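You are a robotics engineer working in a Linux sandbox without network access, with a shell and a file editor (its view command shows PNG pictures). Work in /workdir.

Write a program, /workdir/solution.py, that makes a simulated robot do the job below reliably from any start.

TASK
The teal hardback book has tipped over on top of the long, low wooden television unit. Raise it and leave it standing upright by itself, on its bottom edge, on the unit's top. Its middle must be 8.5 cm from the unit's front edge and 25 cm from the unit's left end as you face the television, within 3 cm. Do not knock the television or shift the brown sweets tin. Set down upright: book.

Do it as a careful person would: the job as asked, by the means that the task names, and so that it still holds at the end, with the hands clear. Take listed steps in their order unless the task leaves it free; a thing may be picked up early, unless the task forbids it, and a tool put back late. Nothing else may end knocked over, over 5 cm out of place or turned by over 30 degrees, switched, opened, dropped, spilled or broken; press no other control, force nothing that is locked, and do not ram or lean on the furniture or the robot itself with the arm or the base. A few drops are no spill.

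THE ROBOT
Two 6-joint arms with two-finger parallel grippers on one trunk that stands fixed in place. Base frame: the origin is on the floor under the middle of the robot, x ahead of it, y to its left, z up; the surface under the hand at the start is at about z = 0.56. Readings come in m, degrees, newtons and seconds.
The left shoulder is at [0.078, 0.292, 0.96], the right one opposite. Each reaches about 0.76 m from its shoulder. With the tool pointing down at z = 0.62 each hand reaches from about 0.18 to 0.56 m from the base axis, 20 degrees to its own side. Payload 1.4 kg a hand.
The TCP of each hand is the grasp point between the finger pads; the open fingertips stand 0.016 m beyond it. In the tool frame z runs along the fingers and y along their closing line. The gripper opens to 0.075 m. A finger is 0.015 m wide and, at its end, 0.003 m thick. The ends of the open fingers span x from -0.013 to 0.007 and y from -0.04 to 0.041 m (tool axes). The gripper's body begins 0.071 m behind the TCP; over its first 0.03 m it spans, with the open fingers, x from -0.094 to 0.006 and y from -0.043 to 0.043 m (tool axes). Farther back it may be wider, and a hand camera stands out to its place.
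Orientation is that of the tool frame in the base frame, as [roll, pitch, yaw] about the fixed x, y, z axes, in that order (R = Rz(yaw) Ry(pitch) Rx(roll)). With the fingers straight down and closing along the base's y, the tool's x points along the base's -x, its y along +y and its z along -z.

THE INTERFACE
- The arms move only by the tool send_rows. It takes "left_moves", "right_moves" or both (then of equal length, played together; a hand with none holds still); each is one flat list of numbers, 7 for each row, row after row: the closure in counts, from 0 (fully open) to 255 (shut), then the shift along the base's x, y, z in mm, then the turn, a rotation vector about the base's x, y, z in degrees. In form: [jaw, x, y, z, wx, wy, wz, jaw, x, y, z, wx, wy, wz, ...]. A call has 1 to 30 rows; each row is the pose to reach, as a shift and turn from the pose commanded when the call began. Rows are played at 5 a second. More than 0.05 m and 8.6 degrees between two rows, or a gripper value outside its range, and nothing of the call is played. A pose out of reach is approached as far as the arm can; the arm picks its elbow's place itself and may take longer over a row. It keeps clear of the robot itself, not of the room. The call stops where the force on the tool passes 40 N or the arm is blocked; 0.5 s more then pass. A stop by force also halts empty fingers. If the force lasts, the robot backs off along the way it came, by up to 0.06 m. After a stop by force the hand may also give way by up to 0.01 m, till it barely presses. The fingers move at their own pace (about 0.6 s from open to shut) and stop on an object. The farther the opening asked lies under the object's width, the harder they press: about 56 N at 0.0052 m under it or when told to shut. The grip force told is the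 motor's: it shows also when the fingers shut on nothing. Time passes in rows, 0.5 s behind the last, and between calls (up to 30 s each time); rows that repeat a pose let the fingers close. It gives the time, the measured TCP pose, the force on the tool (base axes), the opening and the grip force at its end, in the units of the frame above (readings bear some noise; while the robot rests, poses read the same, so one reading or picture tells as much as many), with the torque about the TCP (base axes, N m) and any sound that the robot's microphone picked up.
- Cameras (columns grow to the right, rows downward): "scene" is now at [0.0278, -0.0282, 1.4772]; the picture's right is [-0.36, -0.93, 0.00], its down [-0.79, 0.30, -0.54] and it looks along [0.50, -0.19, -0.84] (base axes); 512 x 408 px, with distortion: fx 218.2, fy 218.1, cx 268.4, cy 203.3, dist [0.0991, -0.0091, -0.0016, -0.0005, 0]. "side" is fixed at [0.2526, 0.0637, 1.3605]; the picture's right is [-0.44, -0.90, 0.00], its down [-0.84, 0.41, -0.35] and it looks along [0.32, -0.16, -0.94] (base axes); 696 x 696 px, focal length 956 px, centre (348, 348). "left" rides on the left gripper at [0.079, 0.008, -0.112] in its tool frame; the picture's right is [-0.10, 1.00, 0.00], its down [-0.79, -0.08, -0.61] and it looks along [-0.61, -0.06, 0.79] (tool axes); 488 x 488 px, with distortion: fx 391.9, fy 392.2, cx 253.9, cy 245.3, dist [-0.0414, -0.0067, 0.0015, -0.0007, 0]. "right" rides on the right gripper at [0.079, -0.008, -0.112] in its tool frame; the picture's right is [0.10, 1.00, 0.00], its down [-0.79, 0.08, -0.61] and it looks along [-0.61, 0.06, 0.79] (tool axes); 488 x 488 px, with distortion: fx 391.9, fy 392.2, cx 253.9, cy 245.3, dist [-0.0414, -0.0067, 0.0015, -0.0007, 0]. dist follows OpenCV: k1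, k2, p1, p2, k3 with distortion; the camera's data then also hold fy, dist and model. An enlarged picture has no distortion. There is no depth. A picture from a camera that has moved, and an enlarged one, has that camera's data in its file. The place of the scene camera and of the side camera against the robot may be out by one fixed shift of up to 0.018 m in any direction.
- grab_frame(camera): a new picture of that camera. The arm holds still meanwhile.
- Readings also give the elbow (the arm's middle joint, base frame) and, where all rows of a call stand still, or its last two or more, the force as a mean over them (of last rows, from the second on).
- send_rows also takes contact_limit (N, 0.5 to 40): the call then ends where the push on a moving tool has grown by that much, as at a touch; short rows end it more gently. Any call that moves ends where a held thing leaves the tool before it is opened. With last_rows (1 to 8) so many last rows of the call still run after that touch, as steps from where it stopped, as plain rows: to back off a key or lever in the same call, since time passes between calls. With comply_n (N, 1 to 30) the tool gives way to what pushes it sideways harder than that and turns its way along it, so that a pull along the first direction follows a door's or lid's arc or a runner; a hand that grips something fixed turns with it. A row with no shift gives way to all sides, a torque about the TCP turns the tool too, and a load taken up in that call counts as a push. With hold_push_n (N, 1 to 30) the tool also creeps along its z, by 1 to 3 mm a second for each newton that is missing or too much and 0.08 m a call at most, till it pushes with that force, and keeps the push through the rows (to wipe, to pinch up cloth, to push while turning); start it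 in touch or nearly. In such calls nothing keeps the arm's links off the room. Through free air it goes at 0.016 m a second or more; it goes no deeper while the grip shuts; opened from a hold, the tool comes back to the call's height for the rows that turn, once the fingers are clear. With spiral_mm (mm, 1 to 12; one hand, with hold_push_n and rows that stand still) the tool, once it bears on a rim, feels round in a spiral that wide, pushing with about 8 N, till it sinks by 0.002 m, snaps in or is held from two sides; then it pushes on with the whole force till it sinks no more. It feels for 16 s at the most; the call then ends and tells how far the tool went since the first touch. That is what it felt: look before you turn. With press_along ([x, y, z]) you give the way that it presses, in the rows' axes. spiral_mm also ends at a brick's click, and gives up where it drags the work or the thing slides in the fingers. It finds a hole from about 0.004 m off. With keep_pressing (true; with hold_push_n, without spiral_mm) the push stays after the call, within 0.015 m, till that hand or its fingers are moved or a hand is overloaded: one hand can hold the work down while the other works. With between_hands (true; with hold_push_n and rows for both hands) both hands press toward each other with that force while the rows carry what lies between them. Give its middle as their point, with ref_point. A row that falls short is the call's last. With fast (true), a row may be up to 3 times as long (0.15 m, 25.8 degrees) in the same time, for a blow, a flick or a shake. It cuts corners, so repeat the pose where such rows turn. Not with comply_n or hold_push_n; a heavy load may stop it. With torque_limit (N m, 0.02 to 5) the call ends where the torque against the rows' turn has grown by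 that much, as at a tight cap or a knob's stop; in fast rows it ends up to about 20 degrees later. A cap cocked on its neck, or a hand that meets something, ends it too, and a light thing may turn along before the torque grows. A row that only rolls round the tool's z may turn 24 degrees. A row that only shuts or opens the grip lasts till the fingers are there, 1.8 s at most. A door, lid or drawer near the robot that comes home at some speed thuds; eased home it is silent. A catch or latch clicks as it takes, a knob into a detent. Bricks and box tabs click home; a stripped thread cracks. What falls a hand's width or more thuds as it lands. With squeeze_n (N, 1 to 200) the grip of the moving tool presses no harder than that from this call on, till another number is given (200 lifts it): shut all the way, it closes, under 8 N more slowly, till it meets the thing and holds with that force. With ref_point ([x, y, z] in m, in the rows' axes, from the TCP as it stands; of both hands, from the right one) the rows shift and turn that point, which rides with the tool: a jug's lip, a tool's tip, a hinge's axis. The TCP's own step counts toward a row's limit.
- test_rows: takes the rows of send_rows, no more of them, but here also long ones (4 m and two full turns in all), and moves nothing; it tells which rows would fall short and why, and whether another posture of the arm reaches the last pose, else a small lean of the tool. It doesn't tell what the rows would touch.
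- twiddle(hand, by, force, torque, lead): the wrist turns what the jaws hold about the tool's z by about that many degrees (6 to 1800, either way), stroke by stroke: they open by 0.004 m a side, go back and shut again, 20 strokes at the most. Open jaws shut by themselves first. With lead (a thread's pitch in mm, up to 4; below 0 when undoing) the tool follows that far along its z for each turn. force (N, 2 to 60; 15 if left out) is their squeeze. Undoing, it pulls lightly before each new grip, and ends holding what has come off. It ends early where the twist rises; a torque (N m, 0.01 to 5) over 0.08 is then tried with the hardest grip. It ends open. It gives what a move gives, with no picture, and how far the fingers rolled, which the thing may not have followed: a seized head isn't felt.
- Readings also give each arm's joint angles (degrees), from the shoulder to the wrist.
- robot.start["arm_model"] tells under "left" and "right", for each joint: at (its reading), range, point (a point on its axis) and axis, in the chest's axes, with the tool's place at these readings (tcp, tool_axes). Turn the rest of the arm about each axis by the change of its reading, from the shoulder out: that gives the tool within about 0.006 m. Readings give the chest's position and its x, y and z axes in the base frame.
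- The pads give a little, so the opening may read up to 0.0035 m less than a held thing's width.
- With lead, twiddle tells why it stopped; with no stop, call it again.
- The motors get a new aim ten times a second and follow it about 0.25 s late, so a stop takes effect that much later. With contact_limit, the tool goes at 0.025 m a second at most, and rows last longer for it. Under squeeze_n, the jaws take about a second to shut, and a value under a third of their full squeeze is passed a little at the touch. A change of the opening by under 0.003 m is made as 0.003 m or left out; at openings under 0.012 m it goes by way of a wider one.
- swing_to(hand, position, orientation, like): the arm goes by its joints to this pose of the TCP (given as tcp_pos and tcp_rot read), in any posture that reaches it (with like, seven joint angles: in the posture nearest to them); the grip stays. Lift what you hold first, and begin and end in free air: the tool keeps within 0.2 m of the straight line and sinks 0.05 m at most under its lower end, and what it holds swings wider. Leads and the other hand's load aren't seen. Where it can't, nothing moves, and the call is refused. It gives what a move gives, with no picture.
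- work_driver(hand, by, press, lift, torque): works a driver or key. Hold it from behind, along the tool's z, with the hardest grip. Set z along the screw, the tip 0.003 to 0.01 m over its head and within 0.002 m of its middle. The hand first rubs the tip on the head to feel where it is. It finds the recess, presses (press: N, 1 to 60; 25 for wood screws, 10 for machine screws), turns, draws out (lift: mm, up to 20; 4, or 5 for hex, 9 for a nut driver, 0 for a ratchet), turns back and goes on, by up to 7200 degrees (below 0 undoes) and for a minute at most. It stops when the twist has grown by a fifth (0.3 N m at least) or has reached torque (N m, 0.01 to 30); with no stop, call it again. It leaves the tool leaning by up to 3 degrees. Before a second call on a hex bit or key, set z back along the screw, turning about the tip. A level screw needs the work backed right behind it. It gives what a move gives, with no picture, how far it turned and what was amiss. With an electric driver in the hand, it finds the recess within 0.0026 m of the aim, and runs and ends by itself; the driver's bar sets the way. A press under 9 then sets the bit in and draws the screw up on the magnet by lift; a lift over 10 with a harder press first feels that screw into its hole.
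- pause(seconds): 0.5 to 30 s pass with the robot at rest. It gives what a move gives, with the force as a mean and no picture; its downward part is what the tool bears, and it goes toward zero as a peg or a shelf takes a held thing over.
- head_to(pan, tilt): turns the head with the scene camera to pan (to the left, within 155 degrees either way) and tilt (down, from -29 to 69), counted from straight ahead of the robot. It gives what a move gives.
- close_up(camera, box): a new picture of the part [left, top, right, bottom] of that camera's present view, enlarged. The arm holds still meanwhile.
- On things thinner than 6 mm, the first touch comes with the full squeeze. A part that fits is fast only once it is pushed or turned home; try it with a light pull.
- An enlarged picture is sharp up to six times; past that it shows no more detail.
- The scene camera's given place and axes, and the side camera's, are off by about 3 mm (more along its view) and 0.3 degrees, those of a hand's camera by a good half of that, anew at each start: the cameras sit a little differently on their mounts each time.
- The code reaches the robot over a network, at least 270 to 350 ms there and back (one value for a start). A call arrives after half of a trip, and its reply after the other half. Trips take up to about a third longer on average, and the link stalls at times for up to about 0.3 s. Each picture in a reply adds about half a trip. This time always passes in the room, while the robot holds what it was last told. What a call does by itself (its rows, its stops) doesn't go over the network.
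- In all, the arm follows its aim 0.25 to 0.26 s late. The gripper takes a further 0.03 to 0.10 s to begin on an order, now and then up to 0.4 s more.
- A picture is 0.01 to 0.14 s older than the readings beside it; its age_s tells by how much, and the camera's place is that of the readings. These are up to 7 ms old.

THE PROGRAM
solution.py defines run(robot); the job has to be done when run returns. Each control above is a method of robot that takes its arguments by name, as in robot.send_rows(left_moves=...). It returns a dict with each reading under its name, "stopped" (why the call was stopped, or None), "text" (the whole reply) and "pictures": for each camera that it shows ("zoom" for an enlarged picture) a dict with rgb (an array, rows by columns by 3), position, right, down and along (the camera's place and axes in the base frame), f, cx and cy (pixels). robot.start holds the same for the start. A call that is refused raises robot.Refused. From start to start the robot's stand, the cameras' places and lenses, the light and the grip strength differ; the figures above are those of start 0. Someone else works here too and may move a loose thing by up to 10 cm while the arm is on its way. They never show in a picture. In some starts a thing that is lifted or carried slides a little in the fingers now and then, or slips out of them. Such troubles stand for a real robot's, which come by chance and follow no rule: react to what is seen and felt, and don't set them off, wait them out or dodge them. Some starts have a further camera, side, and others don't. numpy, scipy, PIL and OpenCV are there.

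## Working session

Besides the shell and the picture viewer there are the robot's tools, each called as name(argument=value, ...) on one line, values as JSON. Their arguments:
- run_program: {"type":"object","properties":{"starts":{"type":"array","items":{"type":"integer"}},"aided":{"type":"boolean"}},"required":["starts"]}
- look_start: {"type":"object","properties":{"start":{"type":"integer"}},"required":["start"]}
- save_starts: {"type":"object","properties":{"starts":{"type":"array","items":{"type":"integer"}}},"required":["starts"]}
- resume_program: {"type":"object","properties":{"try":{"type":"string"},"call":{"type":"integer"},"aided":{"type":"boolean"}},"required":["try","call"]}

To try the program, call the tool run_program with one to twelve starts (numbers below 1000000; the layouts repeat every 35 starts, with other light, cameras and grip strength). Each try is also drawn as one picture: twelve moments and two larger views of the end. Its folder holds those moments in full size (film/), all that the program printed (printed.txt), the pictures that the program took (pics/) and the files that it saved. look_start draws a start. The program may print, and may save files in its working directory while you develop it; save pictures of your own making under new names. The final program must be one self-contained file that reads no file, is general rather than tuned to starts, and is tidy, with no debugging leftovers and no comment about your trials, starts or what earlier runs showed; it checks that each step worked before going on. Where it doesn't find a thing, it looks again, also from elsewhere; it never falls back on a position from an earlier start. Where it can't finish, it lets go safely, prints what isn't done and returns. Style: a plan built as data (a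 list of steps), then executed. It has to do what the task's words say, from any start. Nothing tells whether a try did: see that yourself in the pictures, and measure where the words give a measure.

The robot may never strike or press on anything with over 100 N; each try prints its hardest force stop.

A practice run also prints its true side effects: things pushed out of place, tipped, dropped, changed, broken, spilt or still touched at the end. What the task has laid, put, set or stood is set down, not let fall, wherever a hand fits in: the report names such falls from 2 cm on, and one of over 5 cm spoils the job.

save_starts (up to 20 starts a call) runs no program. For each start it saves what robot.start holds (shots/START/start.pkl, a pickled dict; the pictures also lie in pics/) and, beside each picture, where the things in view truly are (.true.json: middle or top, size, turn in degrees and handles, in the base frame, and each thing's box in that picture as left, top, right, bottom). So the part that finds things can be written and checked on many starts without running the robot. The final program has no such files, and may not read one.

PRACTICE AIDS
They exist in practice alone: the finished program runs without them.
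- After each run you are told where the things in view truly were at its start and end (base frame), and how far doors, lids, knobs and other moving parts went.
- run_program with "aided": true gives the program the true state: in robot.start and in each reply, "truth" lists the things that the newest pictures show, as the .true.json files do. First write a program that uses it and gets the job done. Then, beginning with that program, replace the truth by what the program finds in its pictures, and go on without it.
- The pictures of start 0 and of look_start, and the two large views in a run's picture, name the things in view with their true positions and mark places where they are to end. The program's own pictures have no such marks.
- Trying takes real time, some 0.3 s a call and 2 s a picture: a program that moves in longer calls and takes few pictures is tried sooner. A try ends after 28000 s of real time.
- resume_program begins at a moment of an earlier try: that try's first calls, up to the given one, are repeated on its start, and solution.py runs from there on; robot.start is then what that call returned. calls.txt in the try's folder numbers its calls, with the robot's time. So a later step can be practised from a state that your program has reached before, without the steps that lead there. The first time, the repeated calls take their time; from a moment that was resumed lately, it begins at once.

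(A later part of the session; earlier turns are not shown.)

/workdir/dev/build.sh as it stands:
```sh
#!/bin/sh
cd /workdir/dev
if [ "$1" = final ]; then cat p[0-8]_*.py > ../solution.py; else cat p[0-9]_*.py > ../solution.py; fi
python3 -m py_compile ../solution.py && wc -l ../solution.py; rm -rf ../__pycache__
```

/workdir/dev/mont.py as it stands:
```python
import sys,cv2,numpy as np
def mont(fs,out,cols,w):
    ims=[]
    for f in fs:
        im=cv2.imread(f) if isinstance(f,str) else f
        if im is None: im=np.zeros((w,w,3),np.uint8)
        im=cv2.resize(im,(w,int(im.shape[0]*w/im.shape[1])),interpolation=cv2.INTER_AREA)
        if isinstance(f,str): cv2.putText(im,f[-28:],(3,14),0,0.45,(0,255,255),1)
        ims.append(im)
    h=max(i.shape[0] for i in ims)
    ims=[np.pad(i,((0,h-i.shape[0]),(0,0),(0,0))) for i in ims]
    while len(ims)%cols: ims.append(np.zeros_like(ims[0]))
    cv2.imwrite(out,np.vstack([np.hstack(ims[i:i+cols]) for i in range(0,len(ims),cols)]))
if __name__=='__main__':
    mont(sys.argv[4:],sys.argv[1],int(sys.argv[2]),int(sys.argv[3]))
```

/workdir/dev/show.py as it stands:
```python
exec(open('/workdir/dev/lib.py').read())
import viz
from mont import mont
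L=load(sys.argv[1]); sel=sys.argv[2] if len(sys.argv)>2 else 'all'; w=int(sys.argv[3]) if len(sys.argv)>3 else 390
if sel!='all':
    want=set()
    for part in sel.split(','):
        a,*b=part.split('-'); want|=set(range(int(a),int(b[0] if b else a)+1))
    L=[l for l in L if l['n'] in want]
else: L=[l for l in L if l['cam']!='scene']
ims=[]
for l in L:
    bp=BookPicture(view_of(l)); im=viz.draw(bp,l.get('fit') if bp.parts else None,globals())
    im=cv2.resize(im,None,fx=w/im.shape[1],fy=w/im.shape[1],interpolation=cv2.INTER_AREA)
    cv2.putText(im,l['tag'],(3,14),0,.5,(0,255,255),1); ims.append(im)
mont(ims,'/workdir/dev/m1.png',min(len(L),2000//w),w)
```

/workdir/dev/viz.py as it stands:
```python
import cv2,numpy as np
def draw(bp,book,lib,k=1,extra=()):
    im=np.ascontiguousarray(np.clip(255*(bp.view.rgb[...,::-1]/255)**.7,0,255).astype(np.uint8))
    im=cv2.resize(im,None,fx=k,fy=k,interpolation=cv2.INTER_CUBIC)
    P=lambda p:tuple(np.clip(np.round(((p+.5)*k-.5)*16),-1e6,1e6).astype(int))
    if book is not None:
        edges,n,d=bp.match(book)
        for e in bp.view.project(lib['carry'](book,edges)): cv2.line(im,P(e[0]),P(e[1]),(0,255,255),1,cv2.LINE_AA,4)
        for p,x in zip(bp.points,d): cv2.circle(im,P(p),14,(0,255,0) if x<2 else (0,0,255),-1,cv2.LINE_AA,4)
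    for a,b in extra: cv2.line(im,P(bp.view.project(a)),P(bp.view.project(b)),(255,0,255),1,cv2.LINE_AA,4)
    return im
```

```bash
cd /workdir && cut -c1-260 runs/020_start8/trace.txt | head -120
```

```text
* fold the arms out of the view (call 0)
     #2 l q[ 24.  -14.4  64.6  -9.5  90.2  24.3] e[ 0.   0.6 -0.4  0.5  0.2  0.3] mm[ 5.  -1.8 -2. ] deg0.8 w75.0 F[0. 0. 0.] R[-2  3 -7]
     #4 r q[ 23.8 -14.7  65.3  -9.8  90.   24. ] e[-0.2  0.3  0.3  0.2  0.   0. ] mm[ 5.6  1.4 -3.8] deg0.8 w75.0 F[0. 0. 0.] R[-2  0 -2]
* find the book and the furniture (call 4)
   #10 measure c[165.2 110.7  41.5] up[-18.7   0.3 -71.3] yaw0 low0.0 sup[0.98, 1.0] TRUE [0.643, 0.011, 0.6] yaw42.0 tilt90 z[0.56, 0.641]
   room [672.7 191.2 559.2] depth 0.422 tv [392.3 196.5] tin [ 34.  106.5 142.  189.5]
* bring the hand to the book (call 10)
     #12 l q[  4.1  70.  105.2 -45.3  42.1  33.6] e[ 0.  -0.3  0.6 -0.   0.1 -0.1] mm[-2.  -0.   0.5] deg0.2 w75.0 F[0. 0. 0.] R[ 0 -1  4]
   #13 check_unmoved c[165.2 110.7  41.5] up[-18.7   0.3 -71.3] yaw0 low0.0 sup[0.99, 1.0] TRUE [0.643, 0.011, 0.6] yaw42.0 tilt90 z[0.56, 0.641] tin [0.735, 0.035, 0.577]
   #14 sight shift[11.4 16.2  5.7] twist[ 3.9 -2.5  0.5] sup[0.82, 0.97]
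     #15 l q[ -1.9  87.6  74.9 -28.7  34.8  30.9] e[ 0.2 -0.2 -0.  -0.1  0.3 -0.3] mm[ 1.4 -0.9  0.6] deg0.6 w75.0 F[0. 0. 0.] R[-4 -1  5]
   #16 sight shift[11.8 18.2  5.7] twist[ 3.7 -2.3  1. ] sup[0.68, 0.55]
     #17 l q[ -1.3  88.5  72.  -27.3  34.9  31.5] e[-0.1 -0.5  0.6 -0.6 -0.  -0. ] mm[0.6 0.9 2.4] deg0.4 w75.0 F[0. 0. 0.] R[-8 -1  6]
     #18 l q[ -1.3  89.   71.4 -27.2  34.9  31.4] e[-0.1  0.  -0.  -0.5 -0.  -0.1] mm[1.  0.9 0.3] deg0.5 w75.0 F[0. 0. 0.] R[-4  1  4]
   grasp left at[-50.   97.5   0. ] slant20 way1 skew[-20.   0.   5.] shift0 yaw40 lean8 cost36.3
* put the fingers round the book (call 18)
   #19 check_unmoved c[165.2 110.7  41.5] up[-18.7   0.3 -71.3] yaw0 low0.0 sup[0.96, 1.0] TRUE [0.643, 0.011, 0.6] yaw42.0 tilt90 z[0.56, 0.641] tin [0.735, 0.035, 0.577]
     #20 l q[  3.3  96.2  53.9 -21.   38.1  36.6] e[-0.1  0.1  0.  -0.5 -0.3 -0.1] mm[0.2 0.8 0.2] deg0.5 w75.0 F[0. 0. 0.] R[-7  2  5]
* take hold of the book (call 20)
     #21 l q[  3.3  96.6  52.7 -19.2  37.9  37.6] e[-0.1  0.5 -1.2  1.3 -0.5  0.9] mm[-0.2  0.2  0.1] deg1.6 w47.6 F[0. 0. 0.] R[-4  1  3]
     #22 l q[  7.9  78.2  76.  -28.5  41.9  42.1] e[-0.3  0.9 -0.8  0.6 -0.9 -0.1] mm[-1.7  1.8 -4.2] deg0.9 w32.1 F[0.  0.  3.5] R[ 6  2 -8]
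     #23 l q[  7.9  78.2  76.  -28.4  41.9  42.3] e[-0.3  0.9 -0.8  0.7 -0.9  0.1] mm[-2.   1.8 -4.3] deg1.1 w32.0 F[0.  0.  3.5] R[ 2  0 -7]
* lift the book (call 23)
   #24 watch c[186.9 130.1  76.7] up[-28.9  13.8 -57.3] yaw-1 low-3.6 sup[0.96, 1.0] TRUE [0.635, -0.019, 0.642] yaw72.0 tilt76 z[0.56, 0.723] tin [0.735, 0.035, 0.577] held [-50.8 107.4  -6.8] [ 0.6  1.7 -3.7]
     #25 l q[  7.9  74.3  78.7 -24.9  42.2  41.7] e[ 0.   1.3 -0.7  1.7  0.3 -0.6] mm[ -4.4   1.3 -12.6] deg1.9 w32.0 F[0. 0. 7.] R[-1  1 -9]
     #26 l q[  7.9  73.2  79.4 -26.1  42.2  42.2] e[ 0.   0.2 -0.   0.5  0.3 -0.1] mm[-1.2  0.7 -3.3] deg0.7 w32.0 F[0. 0. 7.] R[  6   0 -13]
   #27 watch c[184.1 130.5 101.1] up[-29.4  14.6 -56.5] yaw-1 low18.9 sup[0.96, 1.0] TRUE [0.636, -0.017, 0.669] yaw74.0 tilt75 z[0.585, 0.753] tin [0.735, 0.035, 0.577] held [-48.3 109.6  -6. ] [ 1.   2.  -4.2]
* carry the book over its place (call 27)
   !! call 28 send_rows stopped in row 22 (left hand): the held thing left the tool; the commanded pose is now the measured one | time: 88.4 left_tcp_pos: [0.5861, -0.0054, 0.8441] left_tcp_rot: [-124.2, -17.7, -146.4] left_contact_force: [-2.3, 0.7, -0.3] lef
     #28 l q[16.6 61.9 68.3  5.3 48.7 77.2] e[0. 0. 0. 0. 0. 0.] mm[0. 0. 0.] deg0.0 w0.0 F[0. 0. 0.] R[-2  1  0]
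   grasp left at[-50.   97.5   0. ] slant20 way1 skew[-20.   0.   5.] shift0 yaw40 lean8 cost36.3
PRINT Could not carry the book over its place: the left arm was stopped in row 22 (left hand): the held thing left the tool; the commanded pose is now the measured one.
     #29 l q[16.6 61.9 68.   5.3 48.6 77.2] e[ 0.   0.  -0.3  0.  -0.1  0. ] mm[ 1.  -0.5  2. ] deg0.3 w75.0 F[0. 0. 0.] R[ 3 -1  0]
     #30 l q[16.7 61.9 68.   5.3 48.6 77.2] e[ 0.1  0.  -0.   0.  -0.  -0. ] mm[-0.5 -0.9 -0. ] deg0.1 w75.0 F[0. 0. 0.] R[-3  1  1]
     #31 l q[12.9 53.  78.3  6.1 45.9 73.6] e[ 0.3  0.4 -0.  -0.9  0.1  0.5] mm[ 0.6 -3.3 -1.6] deg0.3 w75.0 F[0. 0. 0.] R[ 6 -2 -3]
     #33 l q[ 23.9 -14.5  63.4  -9.1  89.7  23.9] e[-0.1  0.5 -1.6  0.9 -0.3 -0.1] mm[-2.2  0.6  4. ] deg0.4 w75.0 F[0. 0. 0.] R[ 0  2 -2]
     #34 l q[ 23.9 -14.5  63.4  -9.1  89.7  23.9] e[-0.1  0.5 -1.6  0.9 -0.3 -0.1] mm[-2.2  0.6  4. ] deg0.4 w75.0 F[0. 0. 0.] R[ 0  1 -2]
* find the book and the furniture (call 34)
   #39 measure c[247.7  40.5  21.5] up[ -1.9   1.3 -87.7] yaw21 low0.3 sup[0.9, 1.0] TRUE [0.534, 0.008, 0.576] yaw-32.0 tilt90 z[0.56, 0.592]
   room [684.5 209.4 564.9] depth 0.422 tv [392.3 196.5] tin [ 50.  104.5 160.  187.5]
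* bring the hand to the book (call 39)
     #41 l q[  12.7   73.   135.8  -71.7   31.4 -111.7] e[ 0.6 -0.6  0.4  0.4  0.7  0.1] mm[-1.2 -1.9  0.5] deg0.6 w75.0 F[0. 0. 0.] R[0 0 1]
   #42 check_unmoved c[247.7  40.5  21.5] up[ -1.9   1.3 -87.7] yaw21 low0.3 sup[0.87, 1.0] TRUE [0.534, 0.008, 0.576] yaw-32.0 tilt90 z[0.56, 0.592] tin [0.735, 0.035, 0.577]
   #43 sight shift[ 6.5 22.  -1.9] twist[ 2.5 -0.4 -1.3] sup[0.91, 1.0]
     #44 l q[  15.9   94.   119.2  -84.5   33.2 -102.7] e[ 0.3 -1.1  0.8  0.6  0.7 -0.6] mm[ 1.4 -0.6  3.1] deg0.7 w75.0 F[0. 0. 0.] R[1 2 3]
   #45 sight shift[ 5.6 24.3 -5.6] twist[ 3.8 -1.  -3.3] sup[0.7, 1.0]
     #46 l q[ 16.2  95.8 116.2 -87.1  33.9 -98.1] e[ 0.1 -1.2  0.8  0.7  0.3 -0.8] mm[ 2.  -0.5  4.2] deg0.7 w75.0 F[0. 0. 0.] R[0 1 2]
     #47 l q[ 16.2  97.  115.3 -87.5  33.8 -96.8] e[ 0.1  0.  -0.1  0.3  0.2  0.5] mm[-0.3 -0.  -1.4] deg0.6 w75.0 F[0. 0. 0.] R[1 1 4]
   grasp left at[ 0.  97.5  0. ] slant50 way-1 skew[ 20.  -0. -20.] shift0 yaw60 lean0 cost34.2
* put the fingers round the book (call 47)
   #48 check_unmoved c[247.7  40.5  21.5] up[ -1.9   1.3 -87.7] yaw21 low0.3 sup[0.92, 1.0] TRUE [0.534, 0.008, 0.576] yaw-32.0 tilt90 z[0.56, 0.592] tin [0.735, 0.035, 0.577]
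     #49 l q[ 18.2  95.  105.2 -77.1  35.5 -94.9] e[ 0.3 -0.   0.1 -0.1  0.4  0.6] mm[-0.6 -1.2 -0.5] deg0.5 w75.0 F[0. 0. 0.] R[-1  1 -1]
* take hold of the book (call 49)
     #50 l q[ 18.2  94.9 104.8 -77.7  35.4 -95.3] e[ 0.3 -0.1 -0.3 -0.7  0.3  0.2] mm[ 3.3 -2.8  3.5] deg1.0 w47.1 F[0. 0. 0.] R[-1  0 -1]
     #51 l q[ 20.5  72.4 118.1 -68.   40.6 -94.3] e[-0.2  0.4 -0.2  0.3  0.9  0.2] mm[ 1.8  3.1 -4.1] deg1.3 w32.6 F[0.  0.  3.5] R[ 2  1 -9]
     #52 l q[ 20.5  72.4 118.1 -68.1  40.6 -94.3] e[-0.2  0.4 -0.2  0.2  0.9  0.2] mm[ 2.   3.  -3.8] deg1.2 w32.3 F[0.  0.  3.5] R[ 0  0 -8]
* lift the book (call 52)
   #53 watch c[235.3  72.8  61.2] up[ -0.   25.9 -64.1] yaw20 low-4.6 sup[0.94, 1.0] TRUE [0.559, -0.009, 0.626] yaw152.0 tilt64 z[0.56, 0.693] tin [0.738, 0.037, 0.577] held [  5.6 112.3 -12.9] [ 1.6  7.3 -3.1]
   !! call 54 send_rows stopped in row 19 (left hand): the held thing left the tool; the commanded pose is now the measured one | time: 166.1 left_tcp_pos: [0.5006, 0.027, 0.8071] left_tcp_rot: [101.3, 6.5, 18.7] left_contact_force: [0.4, 0.0, 0.2] left_wrist_
     #54 l q[ 20.5  55.2 123.2 -70.4  39.3 -97.5] e[0. 0. 0. 0. 0. 0.] mm[0. 0. 0.] deg0.0 w0.0 F[0. 0. 0.] R[0 0 0]
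PRINT Could not lift the book: the left arm was stopped in row 19 (left hand): the held thing left the tool; the commanded pose is now the measured one.
     #55 l q[ 20.6  55.2 123.2 -70.4  39.3 -97.6] e[ 0.1  0.   0.   0.   0.  -0.1] mm[-0.5 -0.8  0.1] deg0.2 w74.5 F[0. 0. 0.] R[ 1  0 -1]
     #56 l q[ 20.6  55.2 123.2 -70.4  39.3 -97.6] e[-0.  0.  0. -0.  0.  0.] mm[0. 0. 0.] deg0.0 w74.5 F[0. 0. 0.] R[ 1  0 -1]
     #57 l q[  13.7   50.4  131.8  -70.3   32.5 -101.9] e[ 0.2  0.2  0.1  0.3 -0.1 -0.2] mm[-2.3 -1.5 -2.8] deg0.5 w74.5 F[0. 0. 0.] R[ 2 -1 -2]
     #59 l q[ 24.5 -14.8  63.5  -8.9  90.5  23.2] e[ 0.5  0.2 -1.5  1.1  0.5 -0.8] mm[-4.   1.3  4.2] deg0.5 w74.5 F[0. 0. 0.] R[2 1 4]
     #60 l q[ 24.5 -14.8  63.5  -8.9  90.5  23.1] e[ 0.5  0.2 -1.5  1.1  0.5 -0.9] mm[-4.   1.3  4.1] deg0.6 w74.5 F[0. 0. 0.] R[2 1 1]
* find the book and the furniture (call 60)
   #65 measure c[253.3  22.8  12.2] up[  0.   -0.3 -89.7] yaw18 low-4.6 sup[0.95, 1.0] TRUE [0.512, 0.016, 0.576] yaw-38.0 tilt90 z[0.56, 0.592]
   room [678.2 215.5 553.7] depth 0.422 tv [392.3 196.5] tin [ 92.   48.5 202.  133.5]
* bring the hand to the book (call 65)
   grasp left at[-30.   97.5   0. ] slant40 way-1 skew[ 25.   0. -20.] shift-2 yaw90 lean0 cost53.9
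PRINT Could not bring the hand to the book: there is no free way to the book.
     #66 l q[ 25.3 -14.6  62.9  -8.5  91.2  22.2] e[ 0.8  0.2 -0.6  0.4  0.7 -0.9] mm[-0.9 -1.   1.2] deg0.3 w74.5 F[0. 0. 0.] R[ 0  3 -7]
     #67 l q[ 26.8 -28.6  83.2 -15.   92.   20.7] e[ 1.  -0.1 -0.5  0.5  0.5 -1.1] mm[-3.7 -0.5  2.1] deg0.4 w74.5 F[0. 0. 0.] R[2 2 4]
     #68 l q[ 25.5 -14.5  64.7 -10.   91.7  22.4] e[ 1.5  0.5 -0.3  0.   1.7 -1.6] mm[ 2.8 -2.9 -0.6] deg0.9 w74.5 F[0. 0. 0.] R[-2 -2 -4]
     #69 l q[ 25.5 -14.5  64.7 -10.   91.7  22.4] e[ 1.5  0.5 -0.3  0.   1.7 -1.6] mm[ 2.8 -2.9 -0.6] deg0.9 w74.5 F[0. 0. 0.] R[-2 -1 -4]
* find the book and the furniture (call 69)
   #74 measure c[253.   23.   11.5] up[ -0.1  -0.4 -89.6] yaw18 low-5.5 sup[0.95, 1.0] TRUE [0.512, 0.016, 0.576] yaw-38.0 tilt90 z[0.56, 0.592]
   room [678.2 215.5 553.7] depth 0.422 tv [392.3 196.5] tin [ 88.   50.5 202.  135.5]
* bring the hand to the book (call 74)
   grasp left at[-30.   97.5   0. ] slant40 way-1 skew[ 25.   0. -20.] shift-2 yaw90 lean0 cost54.6
PRINT Could not bring the hand to the book: there is no free way to the book.
     #75 l q[ 26.2 -14.1  64.   -9.5  92.3  21.6] e[ 0.7  0.4 -0.7  0.5  0.6 -0.8] mm[ 0.7 -1.7  0.5] deg0.4 w74.5 F[0. 0. 0.] R[ 0  2 -5]
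     #76 l q[ 28.2 -27.6  83.7 -15.9  94.   19.8] e[ 1.   0.2 -1.   0.6  1.  -1. ] mm[-1.8  0.3  3.1] deg0.5 w74.5 F[0. 0. 0.] R[1 1 3]
     #77 l q[ 25.2 -14.1  63.9  -9.5  91.3  22.4] e[ 1.2  0.9 -1.1  0.5  1.3 -1.6] mm[ 3.5 -2.9  0.5] deg0.9 w74.5 F[0. 0. 0.] R[-2  0 -8]
     #78 l q[ 25.2 -14.1  63.9  -9.5  91.3  22.4] e[ 1.2  0.9 -1.1  0.5  1.3 -1.6] mm[ 3.5 -2.9  0.5] deg0.9 w74.5 F[0. 0. 0.] R[-1 -1 -4]
* find the book and the furniture (call 78)
   #83 measure c[253.3  22.7  12.3] up[  0.1  -0.3 -89.7] yaw18 low-4.5 sup[0.96, 1.0] TRUE [0.512, 0.016, 0.576] yaw-38.0 tilt90 z[0.56, 0.592]
   room [678.2 215.5 553.7] depth 0.422 tv [392.3 196.5] tin [ 94.   50.5 202.  135.5]
* bring the hand to the book (call 83)
   grasp left at[-50.   97.5   0. ] slant35 way-1 skew[ 25.  -0. -20.] shift-2 yaw90 lean0 cost52.0
PRINT Could not bring the hand to the book: there is no free way to the book.
     #84 l q[ 25.9 -13.9  63.5  -9.4  92.   21.6] e[ 0.7  0.2 -0.4  0.1  0.7 -0.8] mm[-0.4 -0.9  1. ] deg0.4 w74.5 F[0. 0. 0.] R[-1  4 -5]
     #85 l q[ 27.3 -27.6  83.3 -15.8  92.9  20.1] e[ 0.6  0.1 -1.   0.6  0.4 -0.9] mm[-3.2  0.7  3.6] deg0.5 w74.5 F[0. 0. 0.] R[0 2 2]
     #86 l q[ 25.3 -14.4  64.3  -9.9  91.4  22.3] e[ 1.3  0.6 -0.7  0.1  1.4 -1.7] mm[ 1.8 -2.2  0.9] deg0.9 w74.5 F[0. 0. 0.] R[-1 -1 -6]
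     #87 l q[ 25.3 -14.3  64.3  -9.9  91.4  22.3] e[ 1.3  0.7 -0.7  0.1  1.4 -1.7] mm[ 2.8 -2.7  0.4] deg0.9 w74.5 F[0. 0. 0.] R[-2 -1 -5]
* find the book and the furniture (call 87)
   #92 measure c[253.4  22.7  12.3] up[  0.1  -0.3 -89.7] yaw18 low-4.5 sup[0.96, 1.0] TRUE [0.512, 0.016, 0.576] yaw-38.0 tilt90 z[0.56, 0.592]
   room [678.2 215.5 553.7] depth 0.422 tv [392.3 196.5] tin [ 94.   46.5 202.  131.5]
* bring the hand to the book (call 92)
   grasp left at[-50.   97.5   0. ] slant35 way-1 skew[ 25.  -0. -20.] shift-2 yaw90 lean0 cost52.1
PRINT Could not bring the hand to the book: there is no free way to the book.
     #93 l q[ 25.8 -13.9  63.5  -9.5  92.   21.6] e[ 0.5  0.4 -0.8  0.4  0.6 -0.7] mm[ 0.3 -0.5  1.4] deg0.4 w74.5 F[0. 0. 0.] R[ 1  2 -3]
     #94 l q[ 27.3 -27.8  83.7 -16.   92.9  20.1] e[ 0.7 -0.1 -0.6  0.5  0.4 -0.9] mm[-3.4  0.3  2.3] deg0.4 w74.5 F[0. 0. 0.] R[1 0 3]
     #95 l q[ 25.1 -14.2  64.1  -9.6  91.3  22.8] e[ 1.1  0.8 -0.9  0.4  1.3 -1.2] mm[ 3.5 -2.6  0.2] deg0.8 w74.5 F[0. 0. 0.] R[-1 -1 -4]
     #96 l q[ 25.1 -14.2  64.1  -9.6  91.3  22.8] e[ 1.1  0.8 -0.9  0.4  1.3 -1.2] mm[ 3.5 -2.6  0.2] deg0.8 w74.5 F[0. 0. 0.] R[-2 -2 -3]
* find the book and the furniture (call 96)
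   #101 measure c[253.2  22.8  12.1] up[  0.1  -0.4 -89.6] yaw18 low-4.7 sup[0.94, 1.0] TRUE [0.512, 0.016, 0.576] yaw-38.0 tilt90 z[0.56, 0.592]
   room [678.2 215.5 553.7] depth 0.422 tv [392.3 196.5] tin [ 90.   48.5 202.  133.5]
* bring the hand to the book (call 101)
   grasp left at[-30.   97.5   0. ] slant40 way-1 skew[ 25.   0. -20.] shift-2 yaw90 lean0 cost54.2
PRINT Could not bring the hand to the book: there is no free way to the book.
     #102 l q[ 26.  -13.6  63.   -9.2  92.3  21.8] e[ 0.9  0.6 -1.1  0.4  1.  -1. ] mm[ 0.3 -1.2  2.2] deg0.5 w74.5 F[0. 0. 0.] R[ 0  2 -4]
     #103 l q[ 27.9 -27.3  83.3 -16.2  93.8  20.1] e[ 1.   0.1 -0.6  0.1  0.9 -1. ] mm[-2.1 -0.1  2.8] deg0.5 w74.5 F[0. 0. 0.] R[1 1 3]
     #104 l q[ 24.9 -14.2  64.3  -9.9  90.9  23. ] e[ 0.9  0.8 -0.7  0.1  0.9 -1. ] mm[ 3.7 -3.   0. ] deg0.5 w74.5 F[0. 0. 0.] R[-1  0 -4]
     #105 l q[ 24.9 -14.2  64.3  -9.9  90.9  23. ] e[ 0.9  0.8 -0.7  0.1  0.9 -1. ] mm[ 3.7 -3.   0. ] deg0.5 w74.5 F[0. 0. 0.] R[-1 -2 -4]
* find the book and the furniture (call 105)
   #110 measure c[253.3  22.8  12.3] up[  0.3  -0.3 -89.6] yaw18 low-4.7 sup[0.94, 1.0] TRUE [0.512, 0.016, 0.576] yaw-38.0 tilt90 z[0.56, 0.592]
   room [678.2 215.5 553.7] depth 0.422 tv [392.3 196.5] tin [ 90.   50.5 202.  135.5]
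* bring the hand to the book (call 110)
```

```bash
cd /workdir/dev && cat e4.py; sed -n 24,34p ../runs/020_start8/calls.txt | cut -c1-300; cat ../runs/020_start8/printed.txt | head -20; cat ../runs/022_start8/printed.txt | head; cat kin.py | head -60
```

```text
def _exp(robot):
    job = Job(robot); _state["job"] = job
    arm = job.arm = job.arms["left"]
    job.head.shift = np.array(SHIFT) / 1000
    job.room = Room(pose(turn(-137.6 * Z), [.6845, .2094, .5649]), .42, np.array([.395, .195]), None)
    job.head.aim_at(np.array([.62, 0, .65]))
    held = pose(holds()[HOLD][:3, :3], HELD); job.in_hand = inverse(held); job.grasp = Grasp("left", held, held, 0, 0, 0)
    arm.point, arm.force, arm.opening = job.in_hand[:3, 3], FORCE * Z, 0
    arm.read(robot.start); arm.goal = arm.q
    arm.told = arm.q + (GIVE + FLEX) * torques("left", arm.q, arm.point, arm.force)[0]
    job.watch()
    try:
        robot.pause(seconds=10); job.watch()
        q0 = arm.q
        for k in np.linspace(0, 1, 9)[1:]:
            if END is not None: arm.follow(q0 + 1.2 * k * (np.array(END) - q0), GENTLE)
            else: arm.line(nudged(chain("left", q0)[0][0], 0.04 * k * Z), force=(3.5 + 3.5 * min(1, 2 * k)) * Z)
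            job.watch()
    except Trouble as t: _say("trouble", t)
_run = _exp
24 72.2 s close_up
25 76.5 s send_rows
26 78.5 s send_rows
27 78.8 s close_up
28 88.4 s send_rows
29 91.0 s send_rows
30 92.5 s send_rows
31 94.7 s send_rows
32 101.7 s send_rows
33 104.8 s send_rows
34 106.9 s send_rows
Could not carry the book over its place: the left arm was stopped in row 22 (left hand): the held thing left the tool; the commanded pose is now the measured one.
Could not lift the book: the left arm was stopped in row 19 (left hand): the held thing left the tool; the commanded pose is now the measured one.
Could not bring the hand to the book: there is no free way to the book.
Could not bring the hand to the book: there is no free way to the book.
Could not bring the hand to the book: there is no free way to the book.
Could not bring the hand to the book: there is no free way to the book.
Could not bring the hand to the book: there is no free way to the book.
Could not bring the hand to the book: there is no free way to the book.
Could not bring the hand to the book: there is no free way to the book.
Could not bring the hand to the book: there is no free way to the book.
Not done: the book is not known to stand upright at its place.
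Traceback (most recent call last):
  File "solution.py", line 1405, in run
    try: _run(_Spy(robot))
         ~~~~^^^^^^^^^^^^^
  File "solution.py", line 1415, in _exp
    job.head.aim_at(np.array([.62, 0, .65]))
import numpy as np, pickle, json, glob
from scipy.spatial.transform import Rotation as Rot
Z=np.array([0,0,1.])
def rot(axis,deg): 
    axis=np.asarray(axis,float); return Rot.from_rotvec(axis/np.linalg.norm(axis)*np.radians(deg)).as_matrix()
def fk(model,q,chest=np.array([0,0,.96])):
    R=np.eye(3); t=np.zeros(3); pts=[]
    for i in range(7):
        ax=np.array(model['axis'][i]); p=np.array(model['point'][i])
        pts.append(R@p+t+chest)
        if not ax.any(): continue
        Ri=rot(ax,q[i]-model['at'][i]); 
        t=t+R@(p-Ri@p); R=R@Ri
    return R@np.array(model['tcp'])+t+chest, R@np.array(model['tool_axes']).T, np.array(pts)
def truth(s):
    T={}
    for f in glob.glob(f'/workdir/shots/{s}/pics/*.true.json'):
        for t in json.load(open(f))['things']: T[t['name']]=t
    return T
def start(s): return pickle.load(open(f'/workdir/shots/{s}/start.pkl','rb'))
if __name__=='__main__':
    np.set_printoptions(precision=4,suppress=True)
    for s in (0,3,24):
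      d=start(s)
      for h in ('left','right'):
        m=d['arm_model'][h]
        p,R,pts=fk(m,[0,0,0,90,0,90,0]); print(h,p,R.round(3).tolist()); print(pts[[0,1,3,4,5,6]].round(4).tolist())

LO=np.array([-148,-88,2,-88,2,-118.]); HI=np.array([173,118,175,88,178,118.])
FORE=np.hypot(.245,.06); FA=np.degrees(np.arctan2(.06,.245))
def ik(hand,p,R):
    """returns joints(6), margin(deg), stretch, points"""
    sg=1 if hand=='right' else -1
    base=np.array([.06,-.3*sg,.96])
    x,y,z=R.T
    W=p-.1663*z-.044*x
    az=np.arctan2(W[1]-base[1],W[0]-base[0])
    er=np.array([np.cos(az),np.sin(az),0]); n=np.array([-er[1],er[0],0])
    yaw=np.degrees(np.arcsin(np.clip(z@n,-1,1)))
    pitch=np.arctan2(-z[2],z@er)   # down positive
    d=np.cos(pitch)*er-np.sin(pitch)*Z
    P4=W-.074*d
    r=(P4-base)@er-.02; h=P4[2]-base[2]; D=np.hypot(r,h)
    stretch=.264+FORE-D
    Dc=min(D,.264+FORE-1e-6); Dc=max(Dc,.02)
    a1=np.arccos(np.clip((.264**2+Dc**2-FORE**2)/(2*.264*Dc),-1,1)); a2=np.arccos(np.clip((.264**2+FORE**2-Dc**2)/(2*.264*FORE),-1,1))
    q2=90-np.degrees(np.arctan2(h,r)+a1)
    q3=180-np.degrees(a2)+FA
    q4=(np.degrees(pitch)-(q2+q3-90)+180)%360-180
    x0=np.cross(n,d)
    y0=np.cross(z,x0)
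    roll=np.degrees(np.arctan2(x@y0,x@x0))
    q=np.array([sg*np.degrees(az),q2,q3,q4,90-sg*yaw,sg*roll])
    E=base+.02*er+.264*(np.sin(np.radians(q2))*er+np.cos(np.radians(q2))*Z)
    return q,min((q-LO).min(),(HI-q).min()),stretch,(base+.02*er,E,P4,W)
def unit_frame(s):
    T=truth(s); b=T['book']; 
    yaw=b['yaw']+0.4
    A=-np.array([np.cos(np.radians(yaw)),np.sin(np.radians(yaw)),0]); B=np.cross(Z,A)
    O=np.array(b['centre'])-.164*A-.101*B; O[2]=.56
```

```bash
cd /workdir/dev && tail -22 ../runs/021_start8/solution.py | head -5; grep -n "^SHIFT\|^HOLD" ../runs/021_start8/solution.py ../runs/022_start8/solution.py; sed -i 's/    job.head.aim_at(np.array(\[.62, 0, .65\]))/    job.head.turn_to(0, 55)/' e4.py; ./build.sh; grep -h "^SHIFT" ../runs/021_start8/solution.py >> ../solution.py; cat e4.py >> ../solution.py
```

```text
        pickle.dump(_LOG, open("log.pkl", "wb")); open("trace.txt", "w").write("\n".join(_TRACE) + "\n")
def _exp(robot):
    job = Job(robot); _state["job"] = job
    arm = job.arm = job.arms["left"]
    job.head.shift = np.array(SHIFT) / 1000
../runs/021_start8/solution.py:1430:SHIFT=[11.8,18.2,5.7]; HOLD=2*(0*25+16); HELD=[-.0483,.1096,-.006]; FORCE=7; END=[16.6,65,70,8,48.7,77.2]
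../runs/022_start8/solution.py:1430:SHIFT=[5.6,24.3,-5.6]; HOLD=2*(5*25+22)+1; HELD=[.0056,.1123,-.0129]; FORCE=3.5; END=None
1409 ../solution.py
```

resume_program(try="020_start8", call=26, aided=true)

```text
start 8: the program ran to its end; ended at 107 s after 12 calls; force stops 0; side effects: books book5 was dropped, not set down; picture: runs/023_start8/film.png
truly, at the start (base frame, m): book middle [0.643, 0.011, 0.6], turned 42.0 degrees; television middle [0.285, -0.467, 0.8], turned -138.0 degrees; television cord middle [0.601, -0.379, 0.592]; television plug middle [0.752, -0.312, 0.78], turned -138.0 degrees
truly, at the end (base frame, m): book middle [0.582, -0.007, 0.576], turned -49.0 degrees; television rack top top [0.641, 0.033, 0.56], turned -138.0 degrees; sweets tin middle [0.74, 0.04, 0.577], turned 135.0 degrees; television plug middle [0.752, -0.312, 0.78], turned -138.0 degrees
truly, parts that move: toy cupboard left door turns from 0 (shut) to 100 (open) degrees: 0 at the start, 0 to 0 on the way, 0 at the end; toy cupboard right door turns from 0 (shut) to 100 (open) degrees: 0 at the start, 0 to 0 on the way, 0 at the end
```

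```bash
cd /workdir && cut -c1-280 runs/023_start8/trace.txt; cd dev; python3 show.py 023_start8 all 500
```

```text
   #3 watch c[185.  129.4 101.4] up[-29.4  14.7 -56.5] yaw-2 low19.0 sup[0.96, 1.0] TRUE [0.636, -0.017, 0.669] yaw74.0 tilt75 z[0.585, 0.753] tin [0.735, 0.035, 0.577] held [-48.3 109.2  -5.5] [ 1.1  1.9 -4.2]
   #5 watch c[185.  129.3 101.1] up[-29.5  14.6 -56.4] yaw-2 low18.7 sup[0.97, 1.0] TRUE [0.636, -0.017, 0.669] yaw74.0 tilt75 z[0.585, 0.753] tin [0.735, 0.035, 0.577] held [-48.5 109.3  -5.7] [ 1.1  1.9 -4.3]
     #6 l q[  9.1  71.4  78.8 -21.8  42.5  47.2] e[-0.1 -0.7  0.8 -0.8 -0.7 -0.2] mm[-1.1  0.2  4.5] deg1.0 w32.0 F[0. 0. 7.] R[  0   0 -11]
   #7 watch c[198.8 135.8 115.3] up[-24.4  17.7 -59.2] yaw-2 low32.9 sup[0.94, 1.0] TRUE [0.63, -0.031, 0.683] yaw83.0 tilt72 z[0.599, 0.767] tin [0.735, 0.035, 0.577] held [-48.2 109.8  -4.4] [ 1.1  2.2 -4.7]
     #8 l q[ 10.5  69.9  77.5 -16.7  43.8  52.4] e[-0.  -0.9  0.9 -0.8 -0.4 -0.3] mm[-0.  -0.4  6.2] deg1.2 w32.0 F[0. 0. 7.] R[ -2   1 -10]
   #9 watch c[210.3 142.2 128. ] up[-19.1  21.7 -60.4] yaw-1 low44.4 sup[0.98, 1.0] TRUE [0.626, -0.044, 0.694] yaw95.0 tilt68 z[0.609, 0.779] tin [0.735, 0.035, 0.577] held [-47.3 108.2  -1.7] [ 1.   2.5 -4.6]
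     #10 l q[ 11.8  68.9  76.2 -11.8  44.8  57.9] e[-0.  -0.7  1.  -1.  -0.3 -0.1] mm[-0.9 -0.2  3.8] deg0.8 w32.0 F[0. 0. 7.] R[  1   1 -13]
   #11 watch c[224.7 145.4 136. ] up[-13.4  26.5 -59.8] yaw0 low51.2 sup[0.94, 1.0] TRUE [0.618, -0.057, 0.7] yaw109.0 tilt63 z[0.615, 0.786] tin [0.735, 0.035, 0.577] held [-48.2 106.3   0.5] [ 1.1  2.6 -4.4]
   !! call 12 send_rows stopped in row 8 (left hand): the held thing left the tool; the commanded pose is now the measured one | time: 106.4 left_tcp_pos: [0.5983, 0.0168, 0.8485] left_tcp_rot: [-110.8, -1.5, -157.0] left_contact_force: [-0.2, 1.4, -0.4] left_wrist_torque: [0.02,
     #12 l q[ 13.3  63.5  71.6 -12.   40.6  65.3] e[0. 0. 0. 0. 0. 0.] mm[0. 0. 0.] deg0.0 w0.0 F[0. 0. 0.] R[0 1 0]
trouble the left arm was stopped in row 8 (left hand): the held thing left the tool; the commanded pose is now the measured one
```

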